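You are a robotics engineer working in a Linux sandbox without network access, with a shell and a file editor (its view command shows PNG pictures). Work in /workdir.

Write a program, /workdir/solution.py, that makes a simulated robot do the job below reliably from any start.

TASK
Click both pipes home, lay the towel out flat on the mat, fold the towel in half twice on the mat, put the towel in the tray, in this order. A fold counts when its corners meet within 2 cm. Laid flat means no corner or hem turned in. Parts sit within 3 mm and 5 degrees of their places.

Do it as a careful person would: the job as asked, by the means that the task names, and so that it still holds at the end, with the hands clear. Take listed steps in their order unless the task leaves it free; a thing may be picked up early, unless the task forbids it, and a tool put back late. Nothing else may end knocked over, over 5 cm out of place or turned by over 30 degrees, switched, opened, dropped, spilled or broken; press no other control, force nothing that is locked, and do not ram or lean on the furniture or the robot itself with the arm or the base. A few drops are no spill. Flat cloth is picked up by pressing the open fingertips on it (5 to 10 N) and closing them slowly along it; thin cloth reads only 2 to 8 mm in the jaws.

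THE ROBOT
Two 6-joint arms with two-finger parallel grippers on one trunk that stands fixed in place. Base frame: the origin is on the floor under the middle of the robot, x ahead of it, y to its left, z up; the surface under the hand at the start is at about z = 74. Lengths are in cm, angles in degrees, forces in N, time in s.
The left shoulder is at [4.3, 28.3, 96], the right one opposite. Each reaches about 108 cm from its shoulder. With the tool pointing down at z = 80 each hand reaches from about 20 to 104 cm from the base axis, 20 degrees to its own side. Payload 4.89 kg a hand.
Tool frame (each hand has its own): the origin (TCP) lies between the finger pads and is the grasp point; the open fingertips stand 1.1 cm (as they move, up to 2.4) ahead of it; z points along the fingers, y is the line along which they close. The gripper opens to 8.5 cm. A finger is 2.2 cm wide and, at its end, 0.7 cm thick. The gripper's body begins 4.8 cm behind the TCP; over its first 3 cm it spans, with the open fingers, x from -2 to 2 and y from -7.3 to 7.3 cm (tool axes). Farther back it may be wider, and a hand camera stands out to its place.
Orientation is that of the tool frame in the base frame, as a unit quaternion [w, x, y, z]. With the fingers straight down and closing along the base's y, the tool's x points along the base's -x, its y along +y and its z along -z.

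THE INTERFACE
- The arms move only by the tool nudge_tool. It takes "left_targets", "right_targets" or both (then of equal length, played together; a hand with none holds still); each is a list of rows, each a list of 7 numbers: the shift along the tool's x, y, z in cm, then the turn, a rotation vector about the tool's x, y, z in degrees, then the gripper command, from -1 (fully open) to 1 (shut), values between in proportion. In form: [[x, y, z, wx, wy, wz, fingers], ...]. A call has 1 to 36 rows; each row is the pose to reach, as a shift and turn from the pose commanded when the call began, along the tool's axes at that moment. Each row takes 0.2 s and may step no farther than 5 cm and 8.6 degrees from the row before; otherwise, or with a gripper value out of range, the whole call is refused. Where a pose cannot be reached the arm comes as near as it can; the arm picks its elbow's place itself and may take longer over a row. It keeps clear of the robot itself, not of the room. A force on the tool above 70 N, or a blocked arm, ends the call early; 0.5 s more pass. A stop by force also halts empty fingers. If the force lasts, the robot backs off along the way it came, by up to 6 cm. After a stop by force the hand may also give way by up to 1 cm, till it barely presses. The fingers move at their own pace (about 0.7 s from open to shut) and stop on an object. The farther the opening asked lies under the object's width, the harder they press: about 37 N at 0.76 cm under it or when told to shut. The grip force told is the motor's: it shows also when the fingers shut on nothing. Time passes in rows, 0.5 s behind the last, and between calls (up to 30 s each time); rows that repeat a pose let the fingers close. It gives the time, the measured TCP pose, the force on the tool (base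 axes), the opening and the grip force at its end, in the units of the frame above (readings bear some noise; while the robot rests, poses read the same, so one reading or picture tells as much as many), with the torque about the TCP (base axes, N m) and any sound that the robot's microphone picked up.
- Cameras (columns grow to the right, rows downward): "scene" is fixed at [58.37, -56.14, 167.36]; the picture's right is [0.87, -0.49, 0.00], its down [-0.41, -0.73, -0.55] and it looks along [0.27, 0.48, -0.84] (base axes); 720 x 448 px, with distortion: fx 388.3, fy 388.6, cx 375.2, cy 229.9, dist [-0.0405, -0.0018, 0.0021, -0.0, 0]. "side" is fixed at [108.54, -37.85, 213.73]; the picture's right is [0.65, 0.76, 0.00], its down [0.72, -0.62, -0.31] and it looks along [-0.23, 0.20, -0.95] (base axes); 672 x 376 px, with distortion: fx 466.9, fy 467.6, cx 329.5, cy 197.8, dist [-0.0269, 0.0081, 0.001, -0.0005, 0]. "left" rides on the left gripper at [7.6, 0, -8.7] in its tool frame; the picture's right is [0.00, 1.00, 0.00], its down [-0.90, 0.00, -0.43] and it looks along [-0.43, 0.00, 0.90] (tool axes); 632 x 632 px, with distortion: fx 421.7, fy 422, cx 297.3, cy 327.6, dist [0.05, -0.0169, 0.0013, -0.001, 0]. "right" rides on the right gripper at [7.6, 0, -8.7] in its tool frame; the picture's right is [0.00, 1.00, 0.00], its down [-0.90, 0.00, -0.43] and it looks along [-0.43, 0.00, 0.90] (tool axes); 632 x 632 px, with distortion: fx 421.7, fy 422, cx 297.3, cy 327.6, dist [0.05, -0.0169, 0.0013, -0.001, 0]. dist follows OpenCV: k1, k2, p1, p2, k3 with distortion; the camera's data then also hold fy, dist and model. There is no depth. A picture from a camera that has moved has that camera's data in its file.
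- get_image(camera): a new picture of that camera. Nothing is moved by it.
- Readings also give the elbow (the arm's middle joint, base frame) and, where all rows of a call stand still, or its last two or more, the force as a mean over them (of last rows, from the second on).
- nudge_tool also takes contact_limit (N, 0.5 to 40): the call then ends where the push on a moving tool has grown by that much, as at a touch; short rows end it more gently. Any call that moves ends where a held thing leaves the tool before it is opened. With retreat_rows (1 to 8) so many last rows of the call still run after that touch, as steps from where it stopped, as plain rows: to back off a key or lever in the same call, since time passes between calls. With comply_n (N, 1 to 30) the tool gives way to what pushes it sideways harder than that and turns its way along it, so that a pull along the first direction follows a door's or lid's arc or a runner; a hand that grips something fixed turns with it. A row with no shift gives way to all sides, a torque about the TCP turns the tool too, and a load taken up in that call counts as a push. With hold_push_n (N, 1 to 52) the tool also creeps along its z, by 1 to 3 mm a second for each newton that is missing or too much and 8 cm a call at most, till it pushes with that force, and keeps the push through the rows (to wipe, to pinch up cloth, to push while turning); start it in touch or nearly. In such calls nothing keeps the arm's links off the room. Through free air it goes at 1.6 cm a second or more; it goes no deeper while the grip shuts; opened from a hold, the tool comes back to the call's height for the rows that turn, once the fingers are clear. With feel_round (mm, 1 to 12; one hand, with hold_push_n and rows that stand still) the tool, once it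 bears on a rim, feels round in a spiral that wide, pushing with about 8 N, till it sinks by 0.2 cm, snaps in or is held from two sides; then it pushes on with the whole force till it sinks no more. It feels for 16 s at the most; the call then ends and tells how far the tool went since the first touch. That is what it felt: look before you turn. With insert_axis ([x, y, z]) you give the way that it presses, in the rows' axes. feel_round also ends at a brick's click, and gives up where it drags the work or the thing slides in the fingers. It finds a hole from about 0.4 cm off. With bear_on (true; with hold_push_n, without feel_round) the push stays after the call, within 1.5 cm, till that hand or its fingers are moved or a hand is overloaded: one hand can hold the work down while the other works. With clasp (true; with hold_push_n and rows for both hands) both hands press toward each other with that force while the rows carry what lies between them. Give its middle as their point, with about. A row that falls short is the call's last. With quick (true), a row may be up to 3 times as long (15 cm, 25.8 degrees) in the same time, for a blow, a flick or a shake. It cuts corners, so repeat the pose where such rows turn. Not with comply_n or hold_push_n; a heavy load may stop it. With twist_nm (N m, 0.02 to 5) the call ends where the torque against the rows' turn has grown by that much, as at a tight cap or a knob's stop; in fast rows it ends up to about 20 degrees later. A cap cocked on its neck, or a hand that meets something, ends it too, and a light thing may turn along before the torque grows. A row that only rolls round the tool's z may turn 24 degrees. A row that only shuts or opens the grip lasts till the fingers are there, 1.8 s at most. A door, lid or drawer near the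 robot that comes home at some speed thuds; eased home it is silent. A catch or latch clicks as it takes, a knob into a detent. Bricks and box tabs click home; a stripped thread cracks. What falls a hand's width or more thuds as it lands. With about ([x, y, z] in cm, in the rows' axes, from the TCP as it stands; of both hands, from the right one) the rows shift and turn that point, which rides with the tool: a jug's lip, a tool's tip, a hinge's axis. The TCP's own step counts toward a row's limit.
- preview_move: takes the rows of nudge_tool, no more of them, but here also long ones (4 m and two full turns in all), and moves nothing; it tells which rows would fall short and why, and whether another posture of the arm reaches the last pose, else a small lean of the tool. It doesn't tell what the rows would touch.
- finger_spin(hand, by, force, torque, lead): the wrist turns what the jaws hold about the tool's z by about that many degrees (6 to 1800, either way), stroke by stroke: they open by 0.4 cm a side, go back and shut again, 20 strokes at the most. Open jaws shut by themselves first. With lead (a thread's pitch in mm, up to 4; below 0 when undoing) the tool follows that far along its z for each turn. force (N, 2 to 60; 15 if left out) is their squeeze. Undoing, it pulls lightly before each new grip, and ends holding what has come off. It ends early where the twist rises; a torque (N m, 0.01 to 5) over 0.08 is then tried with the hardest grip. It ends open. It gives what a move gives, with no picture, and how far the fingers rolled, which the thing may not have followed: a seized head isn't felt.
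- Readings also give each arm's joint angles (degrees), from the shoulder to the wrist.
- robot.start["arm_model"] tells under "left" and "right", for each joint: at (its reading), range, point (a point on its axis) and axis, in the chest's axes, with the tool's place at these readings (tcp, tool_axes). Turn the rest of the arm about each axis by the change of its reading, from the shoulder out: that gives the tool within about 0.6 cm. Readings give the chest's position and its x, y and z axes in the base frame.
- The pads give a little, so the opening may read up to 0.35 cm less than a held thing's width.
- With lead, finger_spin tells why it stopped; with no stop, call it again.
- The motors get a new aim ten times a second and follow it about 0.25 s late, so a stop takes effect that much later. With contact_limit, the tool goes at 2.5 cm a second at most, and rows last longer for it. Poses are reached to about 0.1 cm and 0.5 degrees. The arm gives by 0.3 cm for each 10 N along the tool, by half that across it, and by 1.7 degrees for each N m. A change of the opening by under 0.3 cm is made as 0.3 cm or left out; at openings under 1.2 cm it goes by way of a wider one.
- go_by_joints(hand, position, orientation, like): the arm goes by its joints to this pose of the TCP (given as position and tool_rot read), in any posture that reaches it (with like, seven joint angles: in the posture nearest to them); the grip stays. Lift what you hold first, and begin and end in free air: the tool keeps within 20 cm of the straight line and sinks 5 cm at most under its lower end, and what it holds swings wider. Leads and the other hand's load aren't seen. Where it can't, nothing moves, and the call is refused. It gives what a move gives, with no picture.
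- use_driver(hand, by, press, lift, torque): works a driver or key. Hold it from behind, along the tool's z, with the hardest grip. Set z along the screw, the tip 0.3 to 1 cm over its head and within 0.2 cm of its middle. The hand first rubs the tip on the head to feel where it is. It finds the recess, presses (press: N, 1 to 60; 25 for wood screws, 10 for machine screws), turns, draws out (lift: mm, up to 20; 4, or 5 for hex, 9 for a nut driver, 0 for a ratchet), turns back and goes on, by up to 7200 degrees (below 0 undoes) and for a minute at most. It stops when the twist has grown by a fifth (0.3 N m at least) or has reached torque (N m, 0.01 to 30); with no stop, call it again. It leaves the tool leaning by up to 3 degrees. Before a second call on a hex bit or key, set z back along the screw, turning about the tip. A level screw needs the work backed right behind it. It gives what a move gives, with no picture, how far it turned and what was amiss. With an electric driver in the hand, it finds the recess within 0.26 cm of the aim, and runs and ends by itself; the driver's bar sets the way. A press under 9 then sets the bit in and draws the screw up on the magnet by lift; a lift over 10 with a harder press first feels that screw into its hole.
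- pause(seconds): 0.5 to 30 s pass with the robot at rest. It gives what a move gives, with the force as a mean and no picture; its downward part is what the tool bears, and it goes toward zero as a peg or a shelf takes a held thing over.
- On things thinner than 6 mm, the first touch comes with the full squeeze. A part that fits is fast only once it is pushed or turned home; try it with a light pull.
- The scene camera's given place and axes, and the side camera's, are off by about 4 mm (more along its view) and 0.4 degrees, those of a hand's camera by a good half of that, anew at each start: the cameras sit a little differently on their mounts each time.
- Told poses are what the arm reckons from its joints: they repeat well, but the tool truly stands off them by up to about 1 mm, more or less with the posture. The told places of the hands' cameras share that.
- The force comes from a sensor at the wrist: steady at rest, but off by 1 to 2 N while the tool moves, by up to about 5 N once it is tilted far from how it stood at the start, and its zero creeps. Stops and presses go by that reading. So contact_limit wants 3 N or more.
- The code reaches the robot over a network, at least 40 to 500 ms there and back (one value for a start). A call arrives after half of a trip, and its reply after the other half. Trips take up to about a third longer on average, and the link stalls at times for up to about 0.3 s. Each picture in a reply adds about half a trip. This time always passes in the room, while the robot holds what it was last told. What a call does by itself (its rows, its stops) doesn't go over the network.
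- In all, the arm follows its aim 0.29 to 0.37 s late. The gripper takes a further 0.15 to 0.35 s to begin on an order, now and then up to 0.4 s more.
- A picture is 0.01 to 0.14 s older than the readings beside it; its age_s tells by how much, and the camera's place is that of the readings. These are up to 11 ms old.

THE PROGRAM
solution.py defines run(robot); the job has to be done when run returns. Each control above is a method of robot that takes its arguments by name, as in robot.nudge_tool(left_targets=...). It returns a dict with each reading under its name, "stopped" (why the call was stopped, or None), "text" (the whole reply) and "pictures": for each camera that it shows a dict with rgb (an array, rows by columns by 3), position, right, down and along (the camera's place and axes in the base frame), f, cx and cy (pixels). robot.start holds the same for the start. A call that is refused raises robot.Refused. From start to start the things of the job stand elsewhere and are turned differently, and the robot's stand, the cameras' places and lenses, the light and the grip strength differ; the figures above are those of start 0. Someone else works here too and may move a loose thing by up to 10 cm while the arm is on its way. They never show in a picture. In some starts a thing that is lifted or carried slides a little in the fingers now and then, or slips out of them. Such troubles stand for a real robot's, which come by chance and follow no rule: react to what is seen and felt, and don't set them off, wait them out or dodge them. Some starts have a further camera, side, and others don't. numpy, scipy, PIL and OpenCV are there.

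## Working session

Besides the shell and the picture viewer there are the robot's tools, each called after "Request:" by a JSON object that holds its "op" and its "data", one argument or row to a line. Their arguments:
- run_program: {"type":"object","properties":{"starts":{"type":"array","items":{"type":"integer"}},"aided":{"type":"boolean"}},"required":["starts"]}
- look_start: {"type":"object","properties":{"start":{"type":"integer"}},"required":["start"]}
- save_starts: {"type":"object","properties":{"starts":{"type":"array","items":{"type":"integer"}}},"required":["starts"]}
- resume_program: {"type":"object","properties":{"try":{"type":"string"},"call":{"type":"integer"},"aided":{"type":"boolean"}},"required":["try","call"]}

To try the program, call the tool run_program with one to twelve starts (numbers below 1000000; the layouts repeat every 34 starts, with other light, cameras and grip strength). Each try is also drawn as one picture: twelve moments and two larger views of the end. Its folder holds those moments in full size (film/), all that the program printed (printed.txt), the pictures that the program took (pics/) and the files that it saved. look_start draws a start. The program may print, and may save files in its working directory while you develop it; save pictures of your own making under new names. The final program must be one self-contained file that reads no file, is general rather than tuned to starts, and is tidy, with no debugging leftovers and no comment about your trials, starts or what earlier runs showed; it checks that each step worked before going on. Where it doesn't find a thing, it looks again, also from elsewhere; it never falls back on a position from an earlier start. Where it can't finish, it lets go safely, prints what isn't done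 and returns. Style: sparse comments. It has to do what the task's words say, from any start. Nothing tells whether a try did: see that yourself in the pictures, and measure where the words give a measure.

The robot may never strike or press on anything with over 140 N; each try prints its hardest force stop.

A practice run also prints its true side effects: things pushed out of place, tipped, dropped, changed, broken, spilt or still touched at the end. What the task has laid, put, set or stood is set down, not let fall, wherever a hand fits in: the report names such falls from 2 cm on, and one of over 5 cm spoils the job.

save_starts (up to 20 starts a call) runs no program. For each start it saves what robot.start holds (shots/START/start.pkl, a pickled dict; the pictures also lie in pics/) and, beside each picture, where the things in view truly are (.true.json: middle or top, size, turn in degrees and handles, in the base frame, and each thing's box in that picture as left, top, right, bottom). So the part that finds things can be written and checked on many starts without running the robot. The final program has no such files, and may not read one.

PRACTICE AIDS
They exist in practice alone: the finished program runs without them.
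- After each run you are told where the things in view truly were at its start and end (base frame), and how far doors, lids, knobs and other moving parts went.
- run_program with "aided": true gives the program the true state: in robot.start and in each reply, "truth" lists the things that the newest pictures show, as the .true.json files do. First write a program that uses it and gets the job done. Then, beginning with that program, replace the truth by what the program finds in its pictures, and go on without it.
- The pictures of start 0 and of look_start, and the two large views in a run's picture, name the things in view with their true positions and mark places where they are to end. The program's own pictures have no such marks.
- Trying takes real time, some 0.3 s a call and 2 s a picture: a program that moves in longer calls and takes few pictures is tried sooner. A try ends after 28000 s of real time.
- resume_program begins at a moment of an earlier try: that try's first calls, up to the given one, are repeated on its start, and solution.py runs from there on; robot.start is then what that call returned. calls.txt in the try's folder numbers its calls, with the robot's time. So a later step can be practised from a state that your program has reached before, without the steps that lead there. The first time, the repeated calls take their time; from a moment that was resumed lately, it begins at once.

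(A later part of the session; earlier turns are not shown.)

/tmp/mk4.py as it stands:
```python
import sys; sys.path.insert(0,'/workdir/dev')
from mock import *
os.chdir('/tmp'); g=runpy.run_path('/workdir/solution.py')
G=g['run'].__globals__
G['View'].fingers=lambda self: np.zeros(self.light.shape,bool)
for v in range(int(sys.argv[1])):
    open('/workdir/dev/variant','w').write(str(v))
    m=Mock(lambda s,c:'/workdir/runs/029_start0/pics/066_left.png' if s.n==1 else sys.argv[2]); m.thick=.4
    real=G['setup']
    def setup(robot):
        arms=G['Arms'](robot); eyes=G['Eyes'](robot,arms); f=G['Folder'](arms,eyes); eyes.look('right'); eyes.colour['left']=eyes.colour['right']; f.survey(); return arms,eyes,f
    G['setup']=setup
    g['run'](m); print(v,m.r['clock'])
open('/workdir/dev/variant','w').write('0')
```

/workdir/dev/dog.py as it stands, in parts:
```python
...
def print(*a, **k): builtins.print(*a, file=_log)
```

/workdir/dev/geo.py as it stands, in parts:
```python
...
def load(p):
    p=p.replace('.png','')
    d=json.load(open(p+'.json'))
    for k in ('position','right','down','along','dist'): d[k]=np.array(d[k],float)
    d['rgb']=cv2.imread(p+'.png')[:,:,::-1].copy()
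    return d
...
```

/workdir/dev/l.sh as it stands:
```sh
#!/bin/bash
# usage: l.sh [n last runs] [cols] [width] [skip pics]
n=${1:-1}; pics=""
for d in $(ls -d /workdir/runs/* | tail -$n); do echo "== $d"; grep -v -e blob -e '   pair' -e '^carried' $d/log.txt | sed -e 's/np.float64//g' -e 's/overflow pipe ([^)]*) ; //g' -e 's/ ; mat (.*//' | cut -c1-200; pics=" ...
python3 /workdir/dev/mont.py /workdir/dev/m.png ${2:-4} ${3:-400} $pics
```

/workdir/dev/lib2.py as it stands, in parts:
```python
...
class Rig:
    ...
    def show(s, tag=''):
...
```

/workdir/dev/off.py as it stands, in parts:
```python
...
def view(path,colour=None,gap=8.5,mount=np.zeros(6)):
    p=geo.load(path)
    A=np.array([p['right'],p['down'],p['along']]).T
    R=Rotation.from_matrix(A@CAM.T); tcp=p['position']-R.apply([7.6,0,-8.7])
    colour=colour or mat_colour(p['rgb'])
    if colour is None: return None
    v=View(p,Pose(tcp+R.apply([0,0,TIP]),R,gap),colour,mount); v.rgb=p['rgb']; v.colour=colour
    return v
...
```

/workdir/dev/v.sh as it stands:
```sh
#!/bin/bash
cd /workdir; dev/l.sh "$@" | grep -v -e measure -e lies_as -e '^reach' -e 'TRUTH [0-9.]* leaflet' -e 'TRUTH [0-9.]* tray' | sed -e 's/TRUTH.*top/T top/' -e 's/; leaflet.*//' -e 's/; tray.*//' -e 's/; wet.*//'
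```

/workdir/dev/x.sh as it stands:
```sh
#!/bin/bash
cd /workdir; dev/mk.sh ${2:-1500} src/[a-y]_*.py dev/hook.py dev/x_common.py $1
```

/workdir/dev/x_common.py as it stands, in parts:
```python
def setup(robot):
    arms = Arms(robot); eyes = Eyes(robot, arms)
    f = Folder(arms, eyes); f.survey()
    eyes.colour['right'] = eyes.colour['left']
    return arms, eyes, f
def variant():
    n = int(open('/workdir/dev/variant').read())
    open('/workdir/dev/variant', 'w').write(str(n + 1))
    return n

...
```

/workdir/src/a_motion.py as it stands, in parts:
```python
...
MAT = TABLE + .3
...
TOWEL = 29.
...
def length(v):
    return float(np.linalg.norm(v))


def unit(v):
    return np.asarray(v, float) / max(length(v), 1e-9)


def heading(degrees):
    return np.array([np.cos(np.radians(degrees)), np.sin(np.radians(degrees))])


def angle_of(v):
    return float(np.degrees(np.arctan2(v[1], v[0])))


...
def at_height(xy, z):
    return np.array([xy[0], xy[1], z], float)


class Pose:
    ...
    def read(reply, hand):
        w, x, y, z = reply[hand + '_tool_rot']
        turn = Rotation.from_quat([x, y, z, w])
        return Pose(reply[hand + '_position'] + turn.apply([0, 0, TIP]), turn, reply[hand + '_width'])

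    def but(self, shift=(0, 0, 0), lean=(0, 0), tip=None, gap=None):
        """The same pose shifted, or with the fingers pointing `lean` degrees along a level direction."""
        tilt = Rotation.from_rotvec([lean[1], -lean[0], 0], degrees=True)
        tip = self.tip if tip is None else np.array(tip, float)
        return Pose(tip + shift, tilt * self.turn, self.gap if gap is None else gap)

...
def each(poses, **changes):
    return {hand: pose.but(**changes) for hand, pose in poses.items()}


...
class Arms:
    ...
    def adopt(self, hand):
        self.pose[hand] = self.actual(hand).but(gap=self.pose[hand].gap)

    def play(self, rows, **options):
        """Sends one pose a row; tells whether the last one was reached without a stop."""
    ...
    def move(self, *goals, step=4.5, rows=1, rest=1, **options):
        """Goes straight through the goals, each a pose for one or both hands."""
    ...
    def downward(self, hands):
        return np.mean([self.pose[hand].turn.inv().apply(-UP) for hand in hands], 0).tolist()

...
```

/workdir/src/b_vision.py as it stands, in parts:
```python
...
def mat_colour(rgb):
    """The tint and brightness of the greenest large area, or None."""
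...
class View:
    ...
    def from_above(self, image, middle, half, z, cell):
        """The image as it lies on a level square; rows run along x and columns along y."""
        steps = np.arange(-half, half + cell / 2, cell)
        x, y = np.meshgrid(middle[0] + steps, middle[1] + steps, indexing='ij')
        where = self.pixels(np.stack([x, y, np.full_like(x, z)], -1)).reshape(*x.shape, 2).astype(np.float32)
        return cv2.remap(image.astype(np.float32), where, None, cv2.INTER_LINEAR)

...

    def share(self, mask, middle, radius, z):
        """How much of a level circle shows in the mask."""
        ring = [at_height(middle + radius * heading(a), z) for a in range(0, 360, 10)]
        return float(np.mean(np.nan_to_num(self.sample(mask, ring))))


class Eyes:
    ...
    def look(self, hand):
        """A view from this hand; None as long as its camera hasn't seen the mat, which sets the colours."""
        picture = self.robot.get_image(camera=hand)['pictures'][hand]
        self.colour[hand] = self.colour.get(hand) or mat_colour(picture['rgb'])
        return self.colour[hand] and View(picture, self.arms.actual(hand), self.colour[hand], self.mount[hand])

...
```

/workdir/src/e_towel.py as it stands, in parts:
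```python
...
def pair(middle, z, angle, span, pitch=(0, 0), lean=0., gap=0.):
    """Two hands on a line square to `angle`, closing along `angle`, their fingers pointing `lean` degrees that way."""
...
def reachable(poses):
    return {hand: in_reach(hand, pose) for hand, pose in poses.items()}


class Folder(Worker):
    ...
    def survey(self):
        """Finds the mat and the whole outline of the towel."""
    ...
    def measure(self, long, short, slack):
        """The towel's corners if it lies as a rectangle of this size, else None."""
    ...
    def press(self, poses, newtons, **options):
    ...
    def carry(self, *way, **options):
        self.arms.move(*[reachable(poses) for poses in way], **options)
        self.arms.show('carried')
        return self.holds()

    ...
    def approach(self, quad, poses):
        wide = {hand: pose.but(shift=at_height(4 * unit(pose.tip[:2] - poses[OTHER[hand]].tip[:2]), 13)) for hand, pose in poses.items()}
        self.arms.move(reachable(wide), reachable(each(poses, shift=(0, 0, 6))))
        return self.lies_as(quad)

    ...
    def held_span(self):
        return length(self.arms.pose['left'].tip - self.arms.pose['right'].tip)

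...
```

```bash
cd /workdir && dev/v.sh 3 4 350 1
```

```text
== /workdir/runs/042_start113
      T top', 76.2, 'D', [1.0, 0.8, 1.6, 0.6, 1.7, 1.0])
VARIANT 1 1.0 0
hanging t 255.9 | r [83.47, 3.78, 94.74] F[0.9, 0.6, -2.3] w0.75  
      T top', 97.9, 'D', [1.5, 0.6, 1.7, 0.8, 1.9, 1.2])
over t 260.6 | r [73.7, -25.22, 88.69] F[0.8, 0.8, -0.8] w0.75  
      T top', 77.9, 'D', [1.2, 0.6, 1.7, 0.9, 1.7, 1.2]) 
      T top', 76.8, 'D', [0.9, 0.8, 0.7, 0.8, 1.5, 0.4]) 
== /workdir/runs/043_start113
      T top', 76.2, 'D', [1.0, 0.8, 1.6, 0.6, 1.7, 1.0])
VARIANT 1 1.0 1
hanging t 254.8 | r [83.54, 3.6, 94.67] F[0.7, 1.2, -1.7] w0.75  
      T top', 97.8, 'D', [1.5, 0.6, 1.7, 0.9, 2.0, 1.2])
over t 259.4 | r [73.68, -25.26, 88.54] F[0.3, 0.7, -0.9] w0.75  
      T top', 79.6, 'D', [1.5, 0.6, 1.7, 0.8, 2.0, 1.3]) 
      T top', 78.0, 'D', [1.6, 2.2, 3.5, 0.2, 3.5, 1.5])
      T top', 76.6, 'D', [0.9, 1.0, 1.6, 0.2, 1.8, 0.8])
== /workdir/runs/044_start113
      T top', 76.2, 'D', [1.0, 0.8, 1.6, 0.6, 1.7, 1.0])
VARIANT 1 3.0 2
hanging t 255.3 | r [85.54, 3.83, 94.78] F[0.5, 0.8, -2.0] w0.68  
      T top', 98.2, 'D', [1.7, 0.7, 2.4, 0.7, 2.2, 1.9])
over t 260.0 | r [75.66, -25.16, 88.59] F[0.6, 0.9, 0.4] w0.65  
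      T top', 79.9, 'D', [1.7, 0.7, 2.5, 0.8, 2.3, 2.0]) 
      T top', 76.6, 'D', [1.3, 0.9, 2.0, 0.2, 2.0, 1.4])
```

View /workdir/dev/m.png

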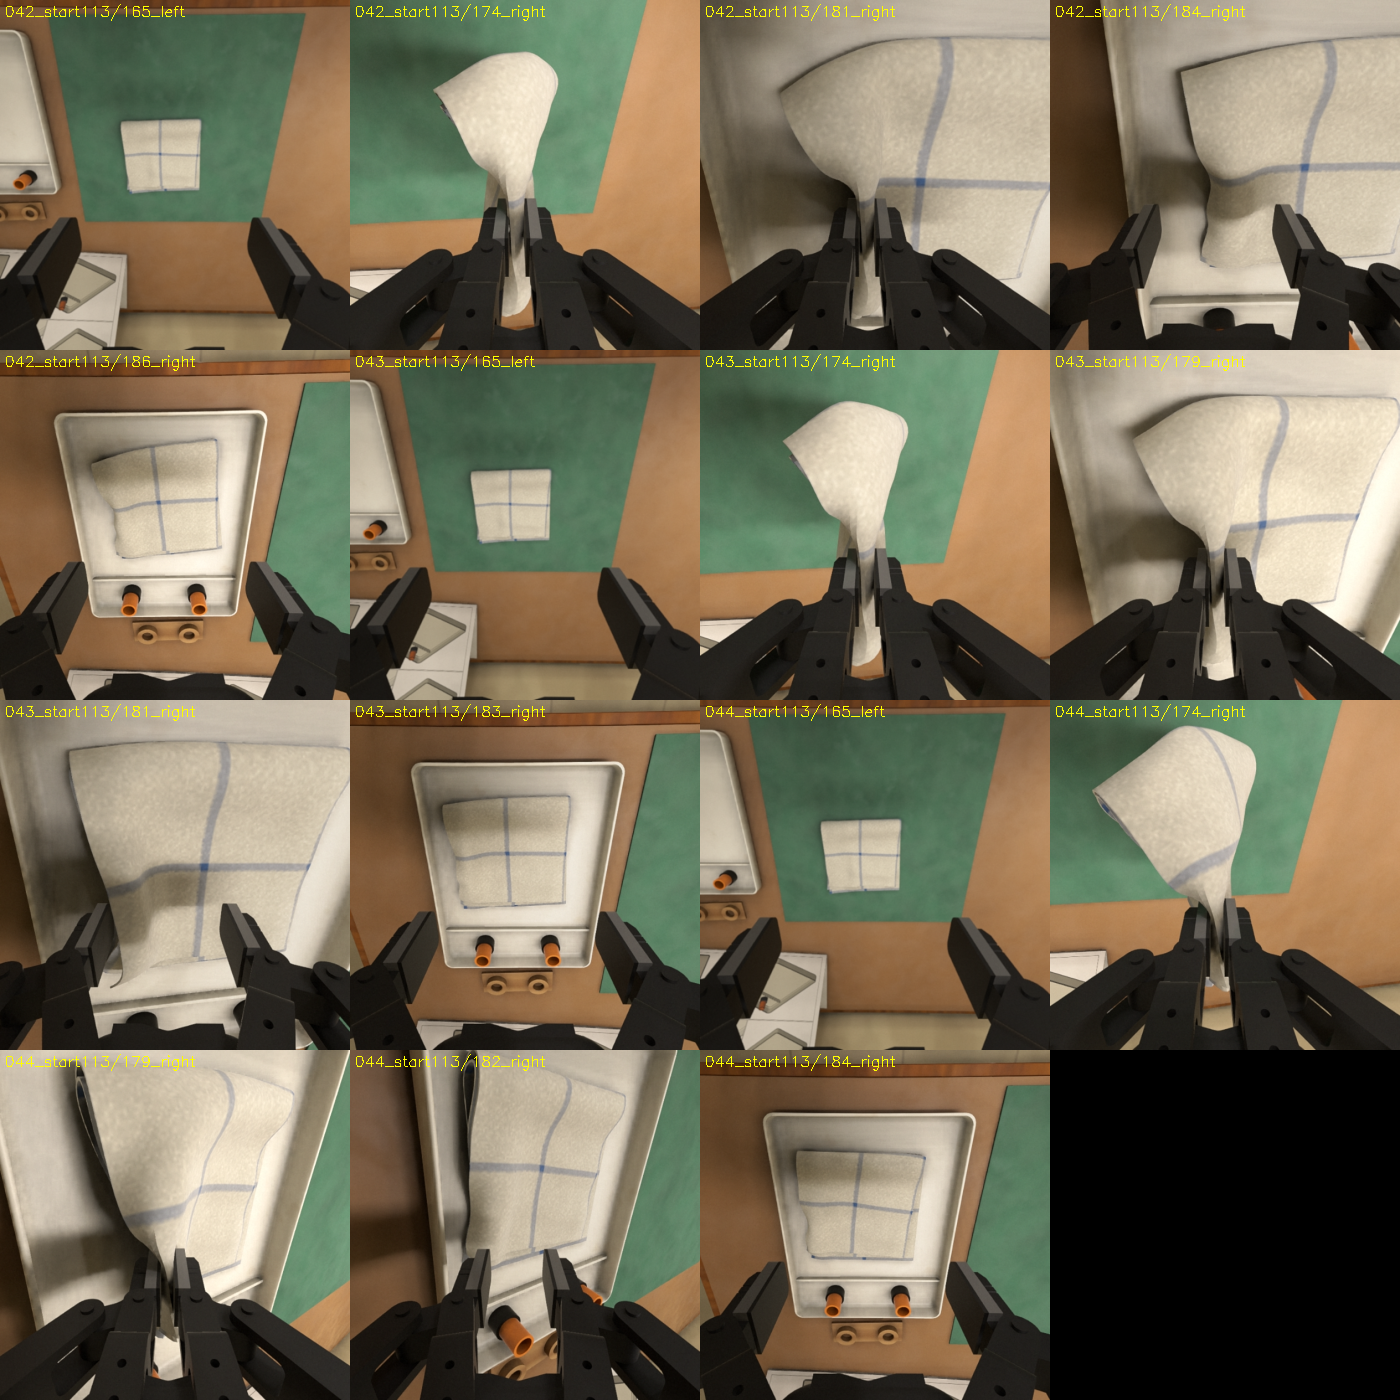

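```bash
cd /workdir && cat >> dev/x_common.py <<'EOF'
def grip2(f, q, depth, newtons, lean0, lean1, pitch=(25, 0), lift=(1.2, 4)):
    arms = f.arms
    angle, gap = angle_of(q[0] - q[1]) - 90, depth + .7
    way = heading(angle)
    P = pair(q[:2].mean(0) + (depth - gap / 2) * way, MAT + .1, angle, length(q[0] - q[1]) - 4.4, pitch, lean0, gap)
    f.approach(q, P); f.press(P, newtons)
    gaps = [*np.arange(gap - .35, 1.25, -.35), 0, 0, 0]
    row = lambda h, g: arms.pose[h].but(gap=g, shift=at_height(way / 2 * (gap - max(g, .6)), 0), lean=(lean1 - lean0) * (gap - max(g, .6)) / (gap - .6) * way)
    arms.play({h: [row(h, g) for g in gaps] for h in P}, hold_push_n=newtons, insert_axis=arms.downward(P))
    arms.move({h: arms.pose[h].but(shift=at_height(lift[0] * way, lift[1])) for h in P}, step=.9)
    for h in P: arms.adopt(h)
    arms.show('lifted'); f.eyes.look('right')
def over2(f, q, depth, back, z, gap, sweep):
    arms = f.arms
    near, far, span = q[:2].mean(0), q[2:].mean(0), f.held_span()
    way, first, last = unit(far - near), angle_of(q[0] - q[1]) - 90, angle_of(q[3] - q[2]) - 90
    L = length(far - near) - 2 * depth; start = near + depth * way; end = far - (depth + back) * way
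    f.carry(pair(start + .28 * L * way, MAT + .37 * L, first, span, f.PITCH, 5),
            pair((near + far) / 2, MAT + .46 * L, angle_of(way), span, (27, 10), 0),
            pair(end - .17 * L * way, MAT + .3 * L, last, span, (28, 10), -6), pair(end, MAT + z, last, span, (28, 10), -6), step=1.8)
    f.eyes.look('right')
    arms.move(each(arms.pose, gap=gap, shift=at_height((gap / 2 - .3) * way, 0)), rows=4, rest=2); f.eyes.look('right')
    arms.move(reachable(each(arms.pose, shift=at_height(sweep[0] * way, sweep[1]))), step=.7); f.eyes.look('right')
    arms.move(reachable(each(arms.pose, shift=at_height(0 * way, 4))), reachable(each(arms.pose, shift=at_height(-2 * way, 9))), step=1.5, rest=0)
    f.survey()
EOF
cat > dev/x1.py <<'EOF'
def run(robot):
    v = variant()
    arms, eyes, f = setup(robot)
    q = f.measure(TOWEL, TOWEL/2, 2)
    G, O = [((4.4, 10, 3, 7), (.5, 2, 5.5, (2, 1.5))),
            ((2.4, 9, 5, 12), (.3, 2, 3, (.5, 1.5))),
            ((3.4, 10, 4, 10), (.4, 2, 4.5, (1.5, 1.5)))][v]
    print('VARIANT', G, O)
    grip2(f, q, *G); over2(f, q, G[0], *O)
EOF
dev/x.sh dev/x1.py; python3 /tmp/mk4.py 3 /workdir/runs/030_start0/pics/087_left.png; sed -i "s/-e 's\/TRUTH.\*top\/T top\/'/-e 's\/TRUTH [0-9.]* towel\/T\/'/" dev/v.sh; cat dev/v.sh
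```

```text
0 29.2
1 28.4
2 29.2
#!/bin/bash
cd /workdir; dev/l.sh "$@" | grep -v -e measure -e lies_as -e '^reach' -e 'TRUTH [0-9.]* leaflet' -e 'TRUTH [0-9.]* tray' | sed -e 's/TRUTH [0-9.]* towel/T/' -e 's/; leaflet.*//' -e 's/; tray.*//' -e 's/; wet.*//'
```

Request:
{"op": "resume_program", "data": {
  "try": "036_start114",
  "call": 106,
  "aided": true
}}

```text
start 114: the program ran to its end; ended at 232 s after 19 calls; force stops 0; side effects: none; picture: runs/045_start114/film.png
truly, at the start (base frame, cm): overflow pipe middle [97.0, -29.5, 76.6], turned 169.0 degrees; overflow pipe middle [95.6, -36.4, 76.6], turned 169.0 degrees; towel middle [77.6, 34.7, 75.7], its own corners [[74.4, 43.0, 74.1], [81.9, 38.4, 74.1], [79.9, 20.9, 74.5], [66.4, 36.4, 74.2]], 32% lying open; mat top [79.0, 1.7, 74.3], turned -90.0 degrees; wet tray top [73.2, -32.8, 74.4], turned -90.0 degrees; tray middle [76.0, -32.8, 75.4], turned -90.0 degrees
truly, at the end (base frame, cm): overflow pipe middle [87.1, -27.9, 76.4], turned 169.0 degrees; overflow pipe middle [87.1, -37.9, 76.4], turned 169.0 degrees; towel middle [80.7, -0.9, 74.7], its own corners [[89.3, -7.2, 75.3], [86.7, -8.0, 74.8], [85.5, -8.1, 75.4], [89.5, -7.0, 75.0]], 28% lying open; mat top [79.0, 1.7, 74.3], turned -90.0 degrees; wet tray top [73.2, -32.8, 74.4], turned -90.0 degrees; tray middle [76.1, -32.9, 75.4], turned -90.0 degrees; pipe holder middle [96.3, -33.0, 74.8], turned -101.0 degrees
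```

Request:
{"op": "resume_program", "data": {
  "try": "036_start114",
  "call": 106,
  "aided": true
}}

```text
start 114: the program ran to its end; ended at 230 s after 19 calls; force stops 0; side effects: none; picture: runs/046_start114/film.png
truly, at the start (base frame, cm): overflow pipe middle [97.0, -29.5, 76.6], turned 169.0 degrees; overflow pipe middle [95.6, -36.4, 76.6], turned 169.0 degrees; towel middle [77.6, 34.7, 75.7], its own corners [[74.4, 43.0, 74.1], [81.9, 38.4, 74.1], [79.9, 20.9, 74.5], [66.4, 36.4, 74.2]], 32% lying open; mat top [79.0, 1.7, 74.3], turned -90.0 degrees; wet tray top [73.2, -32.8, 74.4], turned -90.0 degrees; tray middle [76.0, -32.8, 75.4], turned -90.0 degrees
truly, at the end (base frame, cm): overflow pipe middle [87.1, -27.9, 76.4], turned 169.0 degrees; overflow pipe middle [87.1, -37.9, 76.4], turned 169.0 degrees; towel middle [81.7, -1.0, 74.9], its own corners [[89.6, -7.4, 75.2], [88.5, -8.0, 74.9], [87.4, -8.1, 75.1], [89.8, -7.3, 74.8]], 27% lying open; mat top [79.0, 1.7, 74.3], turned -90.0 degrees; wet tray top [73.2, -32.8, 74.4], turned -90.0 degrees; tray middle [76.1, -32.9, 75.4], turned -90.0 degrees; pipe holder middle [96.3, -33.0, 74.8], turned -101.0 degrees
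```

Request:
{"op": "resume_program", "data": {
  "try": "036_start114",
  "call": 106,
  "aided": true
}}

```text
start 114: the program ran to its end; ended at 231 s after 19 calls; force stops 0; side effects: none; picture: runs/047_start114/film.png
truly, at the start (base frame, cm): overflow pipe middle [97.0, -29.5, 76.6], turned 169.0 degrees; overflow pipe middle [95.6, -36.4, 76.6], turned 169.0 degrees; towel middle [77.6, 34.7, 75.7], its own corners [[74.4, 43.0, 74.1], [81.9, 38.4, 74.1], [79.9, 20.9, 74.5], [66.4, 36.4, 74.2]], 32% lying open; mat top [79.0, 1.7, 74.3], turned -90.0 degrees; wet tray top [73.2, -32.8, 74.4], turned -90.0 degrees; tray middle [76.0, -32.8, 75.4], turned -90.0 degrees
truly, at the end (base frame, cm): overflow pipe middle [87.1, -27.9, 76.4], turned 169.0 degrees; overflow pipe middle [87.1, -37.9, 76.4], turned 169.0 degrees; towel middle [81.6, -1.1, 74.8], its own corners [[87.6, -8.4, 74.6], [89.4, -8.4, 74.5], [88.4, -7.7, 74.9], [87.7, -8.2, 74.4]], 26% lying open; mat top [79.0, 1.7, 74.3], turned -90.0 degrees; wet tray top [73.2, -32.8, 74.4], turned -90.0 degrees; tray middle [76.1, -32.9, 75.4], turned -90.0 degrees; pipe holder middle [96.3, -33.0, 74.8], turned -101.0 degrees
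```

```bash
cd /workdir && dev/v.sh 3 6 300 1
```

```text
== /workdir/runs/045_start114
      T ([[89.9, -8.1, 75.3], [61.1, -7.5, 75.5], [61.0, -7.5, 74.7], [90.1, -8.0, 75.1]], 'top', 75.5, 'D', [28.8, 0.8, 29.1, 0.3, 28.9, 29.0])
VARIANT (4.4, 10, 3, 7) (0.5, 2, 5.5, (2, 1.5))
lifted t 216.1 | l [62.97, 5.0, 77.04] F[-0.3, -0.1, 1.7] w0.0 | r [63.07, -5.22, 76.63] F[-0.4, 0.3, -0.3] w0.24  stopped in row 4 (left hand): the held thing left the tool; the commanded pose is now
      T ([[88.6, -7.4, 75.3], [63.1, -7.1, 77.9], [63.1, -7.5, 76.8], [88.8, -7.3, 75.1]], 'top', 77.9, 'D', [25.6, 1.2, 25.8, 0.3, 25.5, 25.9])
      T ([[89.2, -7.2, 75.3], [84.7, -7.9, 77.1], [84.5, -8.0, 76.0], [89.3, -7.1, 75.1]], 'top', 77.5, 'D', [4.9, 1.1, 5.0, 0.2, 4.8, 5.1]) 
      T ([[89.3, -7.2, 75.3], [86.7, -8.0, 74.8], [85.5, -8.1, 75.4], [89.5, -7.0, 75.0]], 'top', 76.6, 'D', [2.8, 1.3, 4.2, 0.4, 3.9, 3.0])
== /workdir/runs/046_start114
      T ([[89.9, -8.1, 75.3], [61.1, -7.5, 75.5], [61.0, -7.5, 74.7], [90.1, -8.0, 75.1]], 'top', 75.5, 'D', [28.8, 0.8, 29.1, 0.3, 28.9, 29.0])
VARIANT (2.4, 9, 5, 12) (0.3, 2, 3, (0.5, 1.5))
lifted t 214.9 | l [63.1, 5.19, 78.72] F[-0.6, -0.3, 1.9] w0.0 | r [63.18, -5.12, 78.22] F[0.2, 0.0, 0.2] w0.24  stopped in row 5 (left hand): the held thing left the tool; the commanded pose is now t
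      T ([[89.3, -7.5, 75.3], [63.4, -7.5, 78.9], [63.1, -7.5, 78.4], [89.4, -7.4, 75.1]], 'top', 78.9, 'D', [26.1, 0.6, 26.5, 0.2, 26.4, 26.3])
      T ([[89.5, -7.5, 75.3], [87.1, -8.3, 76.3], [86.6, -8.2, 75.9], [89.7, -7.3, 75.0]], 'top', 78.4, 'D', [2.7, 0.6, 3.4, 0.4, 3.0, 3.1]) 
      T ([[89.6, -7.4, 75.2], [88.5, -8.0, 74.9], [87.4, -8.1, 75.1], [89.8, -7.3, 74.8]], 'top', 77.8, 'D', [1.3, 1.1, 2.5, 0.5, 2.3, 1.5])
== /workdir/runs/047_start114
      T ([[89.9, -8.1, 75.3], [61.1, -7.5, 75.5], [61.0, -7.5, 74.7], [90.1, -8.0, 75.1]], 'top', 75.5, 'D', [28.8, 0.8, 29.1, 0.3, 28.9, 29.0])
VARIANT (3.4, 10, 4, 10) (0.4, 2, 4.5, (1.5, 1.5))
lifted t 215.9 | l [62.59, 4.99, 78.49] F[-0.5, 0.1, 1.5] w0.52 | r [62.66, -5.16, 78.1] F[0.4, -0.6, -0.4] w0.84  
      T ([[87.5, -8.3, 75.3], [62.9, -7.0, 80.8], [62.6, -6.0, 79.5], [87.6, -8.1, 75.1]], 'top', 80.8, 'D', [25.2, 1.7, 25.5, 0.3, 25.4, 25.4])
      T ([[87.5, -8.3, 75.3], [86.4, -8.0, 78.4], [85.8, -6.7, 77.6], [87.7, -8.2, 75.0]], 'top', 78.4, 'D', [3.3, 1.6, 3.6, 0.4, 3.3, 3.6]) 
      T ([[87.6, -8.4, 74.6], [89.4, -8.4, 74.5], [88.4, -7.7, 74.9], [87.7, -8.2, 74.4]], 'top', 76.3, 'D', [1.8, 1.3, 1.0, 0.3, 1.1, 1.7])
```

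View /workdir/dev/m.png

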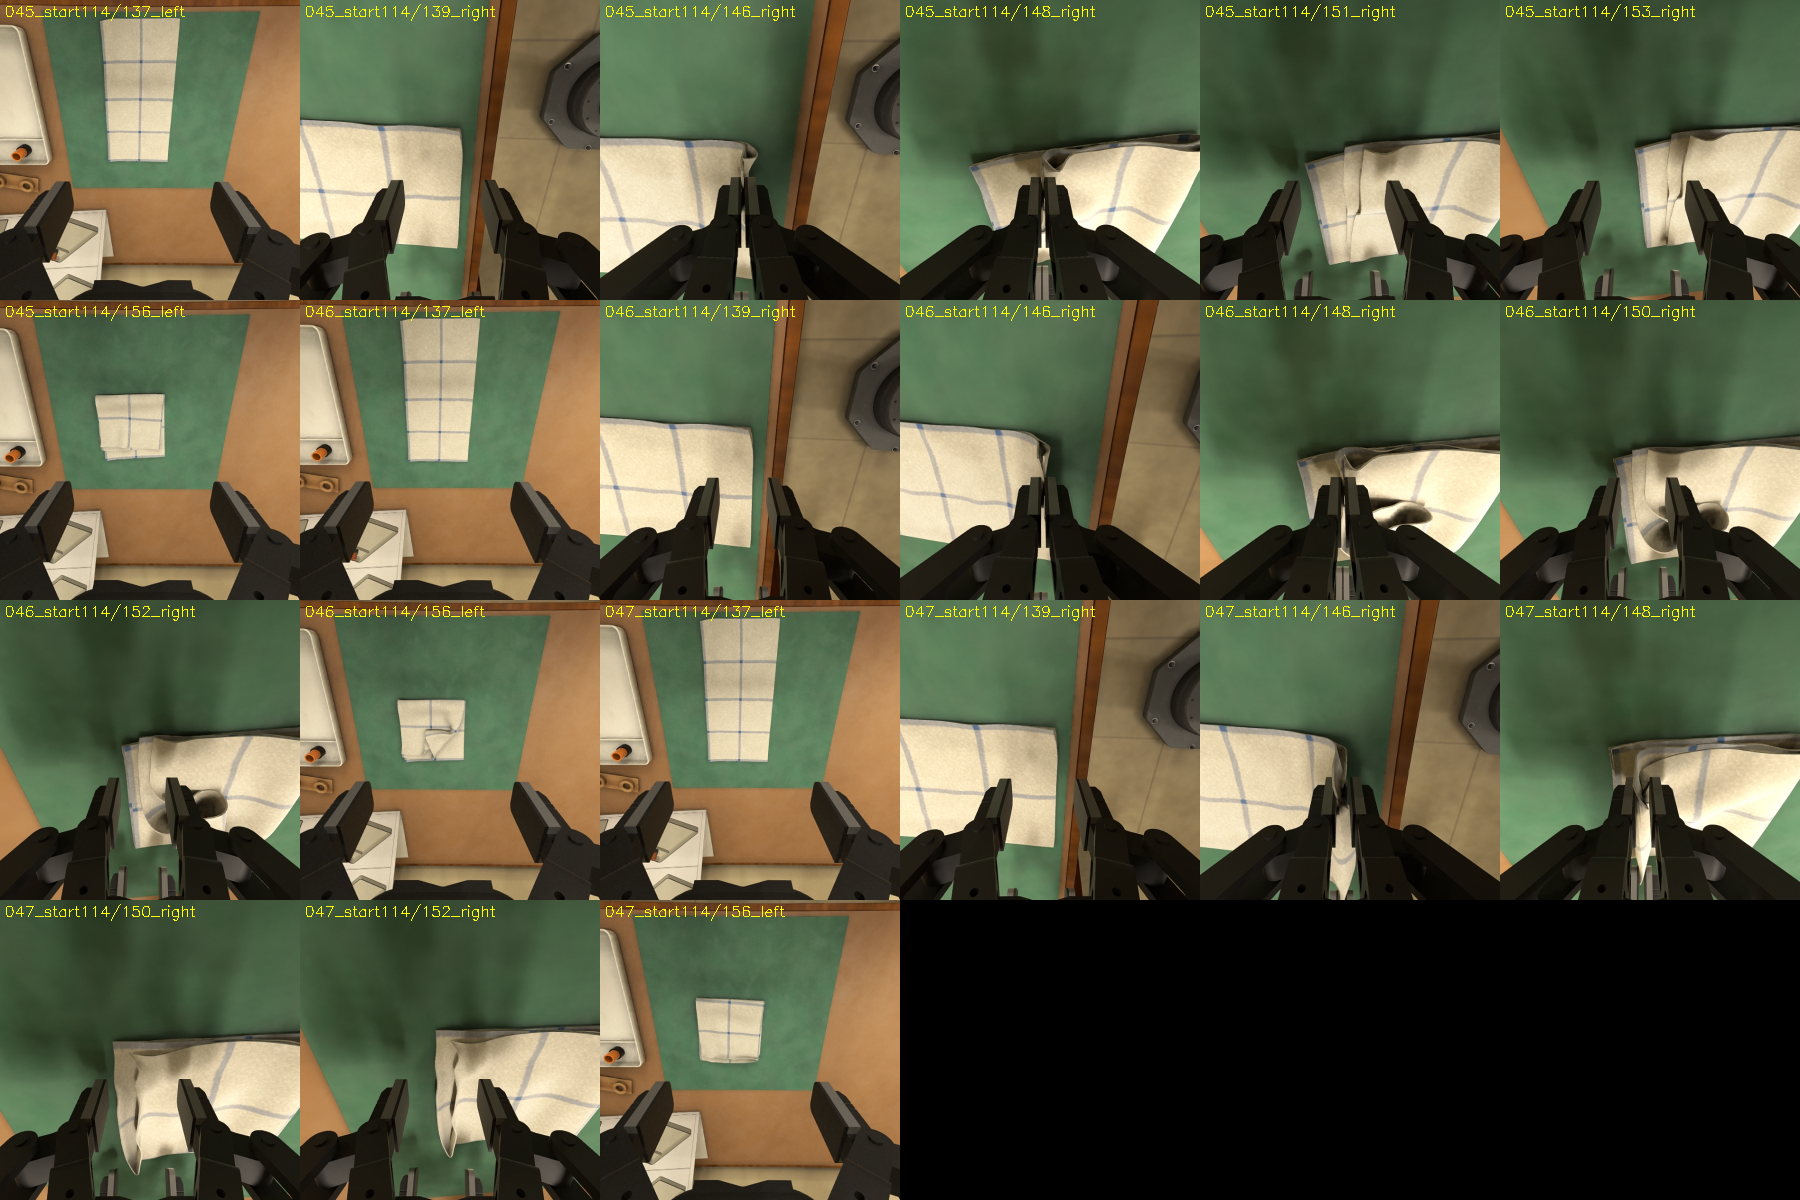

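```bash
cd /workdir && grep -e measure -e NOT runs/045_start114/log.txt runs/047_start114/log.txt | cut -c1-330; cat runs/045_start114/calls.txt | tail -22 | cut -c1-200; grep -A12 "measure.*sides \[\(1[45]\|2[89]\).* \(1[45]\|2[89]\)" runs/036_start114/log.txt | grep -e pinched -e measure | cut -c1-200
```

```text
runs/045_start114/log.txt:measure [[60.3, 7.1], [60.4, -7.3], [89.5, -7.9], [89.7, 6.4]] sides [14.4 29.1 14.4 29.4] diag 32.9 32.4 strays [0.3 0.2] area 422
runs/045_start114/log.txt:   NOT ARRIVED 214.8 stopped in row 13 (left hand): the held thing left the tool; the commanded pose is now the measured one {'left': [-2.9, 0.0, 0.2], 'right': [-2.9, -0.0, 0.2]}
runs/045_start114/log.txt:   NOT ARRIVED 216.1 stopped in row 4 (left hand): the held thing left the tool; the commanded pose is now the measured one {'left': [0.3, -0.0, -1.5], 'right': [0.3, 0.0, -1.5]}
runs/045_start114/log.txt:lifted t 216.1 | l [62.97, 5.0, 77.04] F[-0.3, -0.1, 1.7] w0.0 | r [63.07, -5.22, 76.63] F[-0.4, 0.3, -0.3] w0.24  stopped in row 4 (left hand): the held thing left the tool; the commanded pose is now the measured one
runs/047_start114/log.txt:measure [[60.2, 7.1], [60.4, -7.3], [89.5, -7.9], [89.7, 6.5]] sides [14.4 29.1 14.4 29.4] diag 32.9 32.3 strays [0.3 0.2] area 421
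runs/047_start114/log.txt:   NOT ARRIVED 213.9 stopped in row 11 (left hand): the held thing left the tool; the commanded pose is now the measured one {'left': [-2.7, 0.1, 0.1], 'right': [-2.6, -0.0, 0.1]}
104 194.5 s nudge_tool
105 200.5 s nudge_tool
106 200.6 s get_image
107 202.0 s nudge_tool
108 202.1 s get_image
109 207.0 s nudge_tool
110 207.1 s get_image
111 208.4 s nudge_tool
112 210.4 s nudge_tool
113 211.8 s nudge_tool
114 214.8 s nudge_tool
115 216.1 s nudge_tool
116 216.2 s get_image
117 220.8 s nudge_tool
118 220.9 s get_image
119 223.0 s nudge_tool
120 223.1 s get_image
121 225.1 s nudge_tool
122 225.2 s get_image
123 227.6 s nudge_tool
124 231.3 s nudge_tool
125 231.4 s get_image
measure [[63.9, 15.4], [64.7, -13.8], [92.6, -12.1], [92.8, 16.2]] sides [29.3 27.9 28.3 28.9] diag 39.8 41.1 strays [1.  0.6] area 815
measure [[63.4, 15.7], [64.7, -13.6], [93.2, -12.4], [92.4, 16.6]] sides [29.4 28.5 29.  29.1] diag 41.0 41.0 strays [0.5 0.4] area 841
measure [[63.4, 15.7], [64.7, -13.6], [93.2, -12.4], [92.4, 16.6]] sides [29.4 28.5 29.  29.1] diag 41.0 41.0 strays [0.5 0.4] area 841
pinched t 180.7 | l [77.89, 14.16, 75.69] F[-0.9, -0.1, -0.6] w0.24 | r [78.92, -11.02, 75.69] F[0.6, 0.1, -0.5] w0.24  
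measure [[60.3, 7.1], [60.4, -7.3], [89.6, -7.9], [89.6, 6.4]] sides [14.4 29.2 14.4 29.3] diag 32.9 32.3 strays [0.3 0.2] area 422
pinched t 213.6 | l [64.71, 5.01, 78.72] F[-0.6, -0.2, 2.1] w0.15 | r [64.79, -5.21, 78.2] F[-0.2, 0.0, -0.2] w0.2  
measure [[60.5, 6.9], [59.9, -7.5], [89.2, -7.6], [89.2, 6.8]] sides [14.4 29.3 14.4 28.6] diag 32.1 32.5 strays [0.4 0.2] area 417
```

```bash
cd /workdir && python3 - <<'EOF'
import json,glob
for f in glob.glob('shots/0/pics/*side*.true.json')[:1]:
    d=json.load(open(f))
    for t in (d if isinstance(d,list) else d.get('things',d)):
        print({k:v for k,v in t.items() if k not in('box',)})
EOF
cat src/c_pipes.py; cat dev/s.py
```

```text
{'name': 'overflow pipe', 'centre': [94.2, -23.0, 76.6], 'size': [2.2, 2.2, 4.0], 'yaw': 177.0, 'tilt': 0, 'foot_top_z': [74.6, 78.6]}
{'name': 'overflow pipe', 'centre': [93.8, -30.0, 76.6], 'size': [2.2, 2.2, 4.0], 'yaw': 177.0, 'tilt': 0, 'foot_top_z': [74.6, 78.6]}
{'name': 'towel', 'centre': [77.6, 34.7, 75.7], 'corners': [[70.8, 22.8, 76.1], [79.9, 20.9, 74.5], [81.1, 44.8, 74.1], [66.4, 36.3, 74.2]], 'top_z': 79.9, 'own_corners': [[74.4, 43.0, 74.1], [81.9, 38.4, 74.1], [79.9, 20.9, 74.5], [66.4, 36.3, 74.2]], 'lies_open': 0.32}
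{'name': 'mat', 'top': [79.0, 1.7, 74.3], 'size': [40.0, 39.0], 'yaw': -90.0}
{'name': 'wet tray', 'top': [73.1, -32.8, 74.4], 'size': [21.4, 21.7], 'yaw': -90.0}
{'name': 'tray', 'centre': [76.0, -32.8, 75.4], 'size': [22.0, 28.0, 2.8], 'yaw': -90.0, 'tilt': 0, 'foot_top_z': [74.0, 76.8]}
{'name': 'pipe holder', 'centre': [94.0, -26.5, 74.8], 'size': [12.0, 4.4, 1.6], 'yaw': -93.0, 'tilt': 0, 'foot_top_z': [74.0, 75.6]}


# ---------------------------------------------------------------- pipes

def nearest(places, to, within):
    best = min(places, key=lambda p: length(p - to), default=None)
    return best if best is not None and length(best - to) < within else None


class Worker:
    def __init__(self, arms, eyes):
        self.arms, self.eyes = arms, eyes

    def view_from(self, hand, pose):
        self.arms.go(hand, in_reach(hand, pose))
        return self.eyes.look(hand)


class PipeFitter(Worker):
    HAND = 'right'
    LOOKOUTS = [(74, -22, 104), (76, -42, 104), (76, 0, 106), (86, -30, 108), (64, -30, 106)]
    GRIP_HEIGHT = PIPE_TOP - 1.9
    GAP = 4.4

    def __init__(self, arms, eyes):
        super().__init__(arms, eyes)
        self.clicked = 0

    def survey(self):
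        """Empty sockets, loose pipes and pipes that stand in a socket."""
        self.arms.lift_clear(86)
        sockets, loose, placed = [], [], []
        for place in self.LOOKOUTS:
            view = self.view_from(self.HAND, Pose.down(place))
            if not view:
                continue
            sockets += [s for s in view.sockets() if nearest(sockets, s, 3) is None]
            for pipe in view.pipes():
                if nearest(loose + placed, pipe, 2) is None:
                    (placed if view.in_socket(pipe) else loose).append(pipe)
            if len(sockets) + len(placed) >= 2 and len(loose) + len(placed) >= 2:
                break
        print('survey', np.round(sockets, 2).tolist(), np.round(loose, 2).tolist(), np.round(placed, 2).tolist())
        return sockets, loose, placed

    def calibrate(self, middle):
        spots = [(-45, 10), (0, 15), (45, 10)]
        views = [self.view_from(self.HAND, Pose.down(at_height(middle, PIPE_TOP + rise), yaw)) for yaw, rise in spots]
        self.eyes.calibrate(self.HAND, views)
        print('mount', np.round(self.eyes.mount[self.HAND], 2))

    def grip_pose(self, pipe):
        options = [Pose.down(at_height(pipe, self.GRIP_HEIGHT), 0, pitch, self.GAP) for pitch in range(0, 36, 3)]
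        pose = next((p for p in options if spare_reach(self.HAND, p.raised(6)) > 1.5), options[-1])
        return pose.but(shift=at_height(.9 * pose.along[:2], 1.1 * length(pose.along[:2])))

    def take(self, pipe):
        """Takes an upright pipe; gives the way from the fingertips to its top, or None."""
        arms, hand = self.arms, self.HAND
        way = [self.grip_pose(pipe).raised(10)]
        for _ in range(4):
            arms.go(hand, *way, self.grip_pose(pipe).raised(5))
            seen = nearest(self.eyes.look(hand).pipes(), pipe, 3)
            print(' pipe', np.round(pipe, 2), None if seen is None else np.round(seen, 2))
            if seen is None:
                return None
            moved, pipe, way = length(seen - pipe), seen, []
            if moved < .8:
                break
        grip = self.grip_pose(pipe)
        arms.settle(hand, grip.raised(3), grip, step=1.5)
        offset = at_height(pipe, PIPE_TOP) - arms.actual(hand).tip
        arms.go(hand, grip.but(gap=0), rest=2)
        arms.show('gripped')
        arms.go(hand, grip.but(gap=0).raised(2), grip.but(gap=0).raised(5.5), step=1.2)
        arms.show('lifted')
        if abs(arms.width(hand) - 2 * PIPE_RADIUS) > .4:
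            arms.go(hand, arms.pose[hand].but(gap=self.GAP), rest=2)
            return None
        return offset * (1, 0, 1)

    def insert(self, socket, offset):
        """Carries the held pipe to the socket and presses it home; tells whether it clicked."""
        arms, hand = self.arms, self.HAND
        held = arms.pose[hand]
        over = lambda place, rise: held.but(tip=at_height(place, PIPE_TOP + rise) - offset)
        for _ in range(4):
            arms.go(hand, over(socket + (3, 0), 5.5), step=2.5)
            seen = nearest(self.eyes.look(hand).sockets(), socket, 4)
            print(' socket', np.round(socket, 2), None if seen is None else np.round(seen, 2))
            if seen is None:
                return False
            moved, socket = length(seen - socket), seen
            if moved < .8:
                break
        arms.settle(hand, over(socket, 5), over(socket, 2.1), step=2)
        self.eyes.look(hand)
        arms.show('over')
        clicks = arms.clicks
        arms.go(hand, over(socket, -.6), step=.4, rest=0, contact_limit=5)
        arms.show('touch')
        if arms.actual(hand).tip[2] > over(socket, .6).tip[2]:
            arms.push([hand], 10, feel_round=5)
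            arms.show('felt')
        for newtons in (15, 25, 35):
            if arms.clicks > clicks:
                break
            arms.push([hand], newtons, rows=5)
            arms.show('pushed')
        arms.go(hand, arms.pose[hand].but(gap=self.GAP), rest=2)
        arms.go(hand, arms.pose[hand].raised(7), step=2)
        return arms.clicks > clicks

    def run(self):
        sockets, loose, placed = self.survey()
        if sockets:
            self.calibrate(np.mean(sockets + loose, 0))
        for _ in range(4):
            if not (sockets and loose):
                break
            socket, pipe = max(sockets, key=lambda s: s[1]), max(loose, key=lambda p: p[1])
            offset = self.take(pipe)
            if offset is not None:
                self.clicked += self.insert(socket, offset)
            sockets, loose, placed = self.survey()
        return self.clicked
"""Short summary of the towel stages of a run: s.py 036"""
import sys,glob,re,ast,numpy as np
for d in sorted(glob.glob(f'/workdir/runs/{sys.argv[1]}_start*')):
    if len(sys.argv)>2 and d.split('start')[-1] not in sys.argv[2:]: continue
    out=[]; C=None; stage=0
    for l in open(d+'/log.txt'):
        m=re.search(r"towel \((\[\[.*?\]\])",l)
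        if m: C=np.array(ast.literal_eval(m.group(1)))
        if m:
            D=[np.linalg.norm(C[i]-C[j]) for i,j in ((0,1),(1,2),(2,3),(3,0),(0,2),(1,3))]
        if l.startswith('measure'):
            a=float(l.split('area')[1]); st=re.search(r'strays \[(.*?)\]',l).group(1)
            if a>700: t=f'flat(d{D[4]-D[5]:.1f} s{st})'
            elif a>380: t=f'strip({D[1]:.1f},{D[3]:.1f} dx{C[2,0]-C[1,0]:.1f} dy{C[2,1]-C[1,1]:.1f})'
            elif max(D)>20: t='heap'
            else: t=f'sq(max{max(D):.1f} '+' '.join(f'{v[0]:.1f},{v[1]:.1f}' for v in (C-C[3])[:3])+')'
            if not out or out[-1]!=t: out.append(t)
        if l.startswith('pinched'): out.append('w'+'/'.join(re.findall(r' w([\d.]+)',l)))
        if l.startswith('span'): out.append(l.strip())
        if l.startswith('left behind') and float(l.split()[2])>0: out.append('LB'+l.split()[2])
        if l.startswith('lies_as') and re.search(r'\([1-9]',l): out.append(l.strip())
        if 'NOT ARR' in l: out.append(l.strip()[:130])
        if 'HEARD' in l and 'snap' not in l: out.append(l.strip()[:100])
        if l.startswith('#'): out.append(l.strip()[:100])
    print(d.split('start')[-1],*out,f'END(max{max(D):.1f})')
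```

```bash
cd /workdir && cp -r src /tmp/src_036 && python3 - <<'EOF'
s=open('src/b_vision.py').read()
s=s.replace('''    def share(self, mask, middle, radius, z):''','''    def cross(self, near, z):
        """The middle and heading of the blue cross on a quarter of the towel, and how much of it shows."""
        cell, half, arm = .1, 14., 62
        blueness = self.from_above(np.where(self.hidden, np.nan, self.tint[..., 1]), near, half, z, cell)
        blueness = np.nan_to_num(blueness, nan=np.nanmedian(blueness))
        lines = np.float32(cv2.morphologyEx(blueness, cv2.MORPH_TOPHAT, np.ones((13, 13), np.uint8)) > .07)
        rough = cv2.dilate(lines, np.ones((5, 5), np.uint8))
        best = (0, near, 0, 0)
        for angle in range(-44, 46, 2):
            model = np.zeros((2 * arm + 1, 2 * arm + 1), np.float32)
            for way in (heading(angle), heading(angle + 90)):
                cv2.line(model, *[tuple(np.round(arm + end * way[::-1]).astype(int).tolist()) for end in (-arm, arm)], 1)
            shown, exact = (cv2.matchTemplate(image, model / model.sum(), cv2.TM_CCORR) for image in (rough, lines))
            score = shown + .3 * cv2.GaussianBlur(exact, (0, 0), 2)
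            spot = np.unravel_index(score.argmax(), score.shape)
            if score[spot] > best[0]:
                best = (score[spot], near - half + (np.array(spot) + arm) * cell, angle, float(shown[spot]))
        return best[1:]

    def share(self, mask, middle, radius, z):''')
open('src/b_vision.py','w').write(s)
EOF
cat dev/off.py; cat > /tmp/t1.py <<'EOF'
import glob,os
os.chdir('/workdir')
exec(open('/workdir/dev/off.py').read())
for p,c,z in [('runs/042_start113/pics/165_left.png',(83,0),MAT+.6),('runs/042_start113/pics/186_right.png',(73,-33),MAT+.6),('runs/043_start113/pics/183_right.png',(73,-33),MAT+.6),('runs/044_start113/pics/184_right.png',(73,-33),MAT+.6),
   ('runs/045_start114/pics/156_left.png',(82,0),MAT+.6),('runs/046_start114/pics/156_left.png',(82,0),MAT+.6),('runs/047_start114/pics/156_left.png',(82,0),MAT+.6)]:
    col=mat_colour(geo.load(sorted(glob.glob(os.path.dirname(p)+'/1*left.png'))[0])['rgb'])
    v=view(p,col,8.5); print(p,v.cross(np.array(c,float),z))
EOF
python3 /tmp/t1.py
```

```text
import sys,json,glob,re; sys.path.insert(0,'/workdir/dev')
import geo
for f in sorted(glob.glob('/workdir/src/[a-y]_*.py')): exec(open(f).read())
np.set_printoptions(precision=2,suppress=True,linewidth=200)
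CAM=np.array([[0,-.9026,-.4305],[1,0,0],[0,-.4305,.9026]])
def view(path,colour=None,gap=8.5,mount=np.zeros(6)):
    p=geo.load(path)
    A=np.array([p['right'],p['down'],p['along']]).T
    R=Rotation.from_matrix(A@CAM.T); tcp=p['position']-R.apply([7.6,0,-8.7])
    colour=colour or mat_colour(p['rgb'])
    if colour is None: return None
    v=View(p,Pose(tcp+R.apply([0,0,TIP]),R,gap),colour,mount); v.rgb=p['rgb']; v.colour=colour
    return v
def paint(v):
    im=np.zeros_like(v.rgb)
    for n,c in dict(mat=(0,120,0),white=(230,230,230),blue=(255,80,0),table=(40,80,130),orange=(0,140,255)).items(): im[v.shows[n]]=c
    d=v.black(); im[d]=im[d]//4+np.array([60,0,60],np.uint8)
    im[v.hidden]=im[v.hidden]//2+np.array([0,0,90],np.uint8)
    return im
runs/042_start113/pics/165_left.png (array([82., -1.]), 0, 0.9999998807907104)
runs/042_start113/pics/186_right.png (array([ 72.2, -33.6]), 6, 0.9919677376747131)
runs/043_start113/pics/183_right.png (array([ 72.2, -33.8]), 2, 0.9999998807907104)
runs/044_start113/pics/184_right.png (array([ 72.4, -34.3]), -6, 0.9999998807907104)
runs/045_start114/pics/156_left.png (array([78.4, -1. ]), -2, 0.9638553857803345)
runs/046_start114/pics/156_left.png (array([80.2, -0.8]), -4, 0.8152609467506409)
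runs/047_start114/pics/156_left.png (array([81.5, -1. ]), -4, 0.9999997615814209)
```

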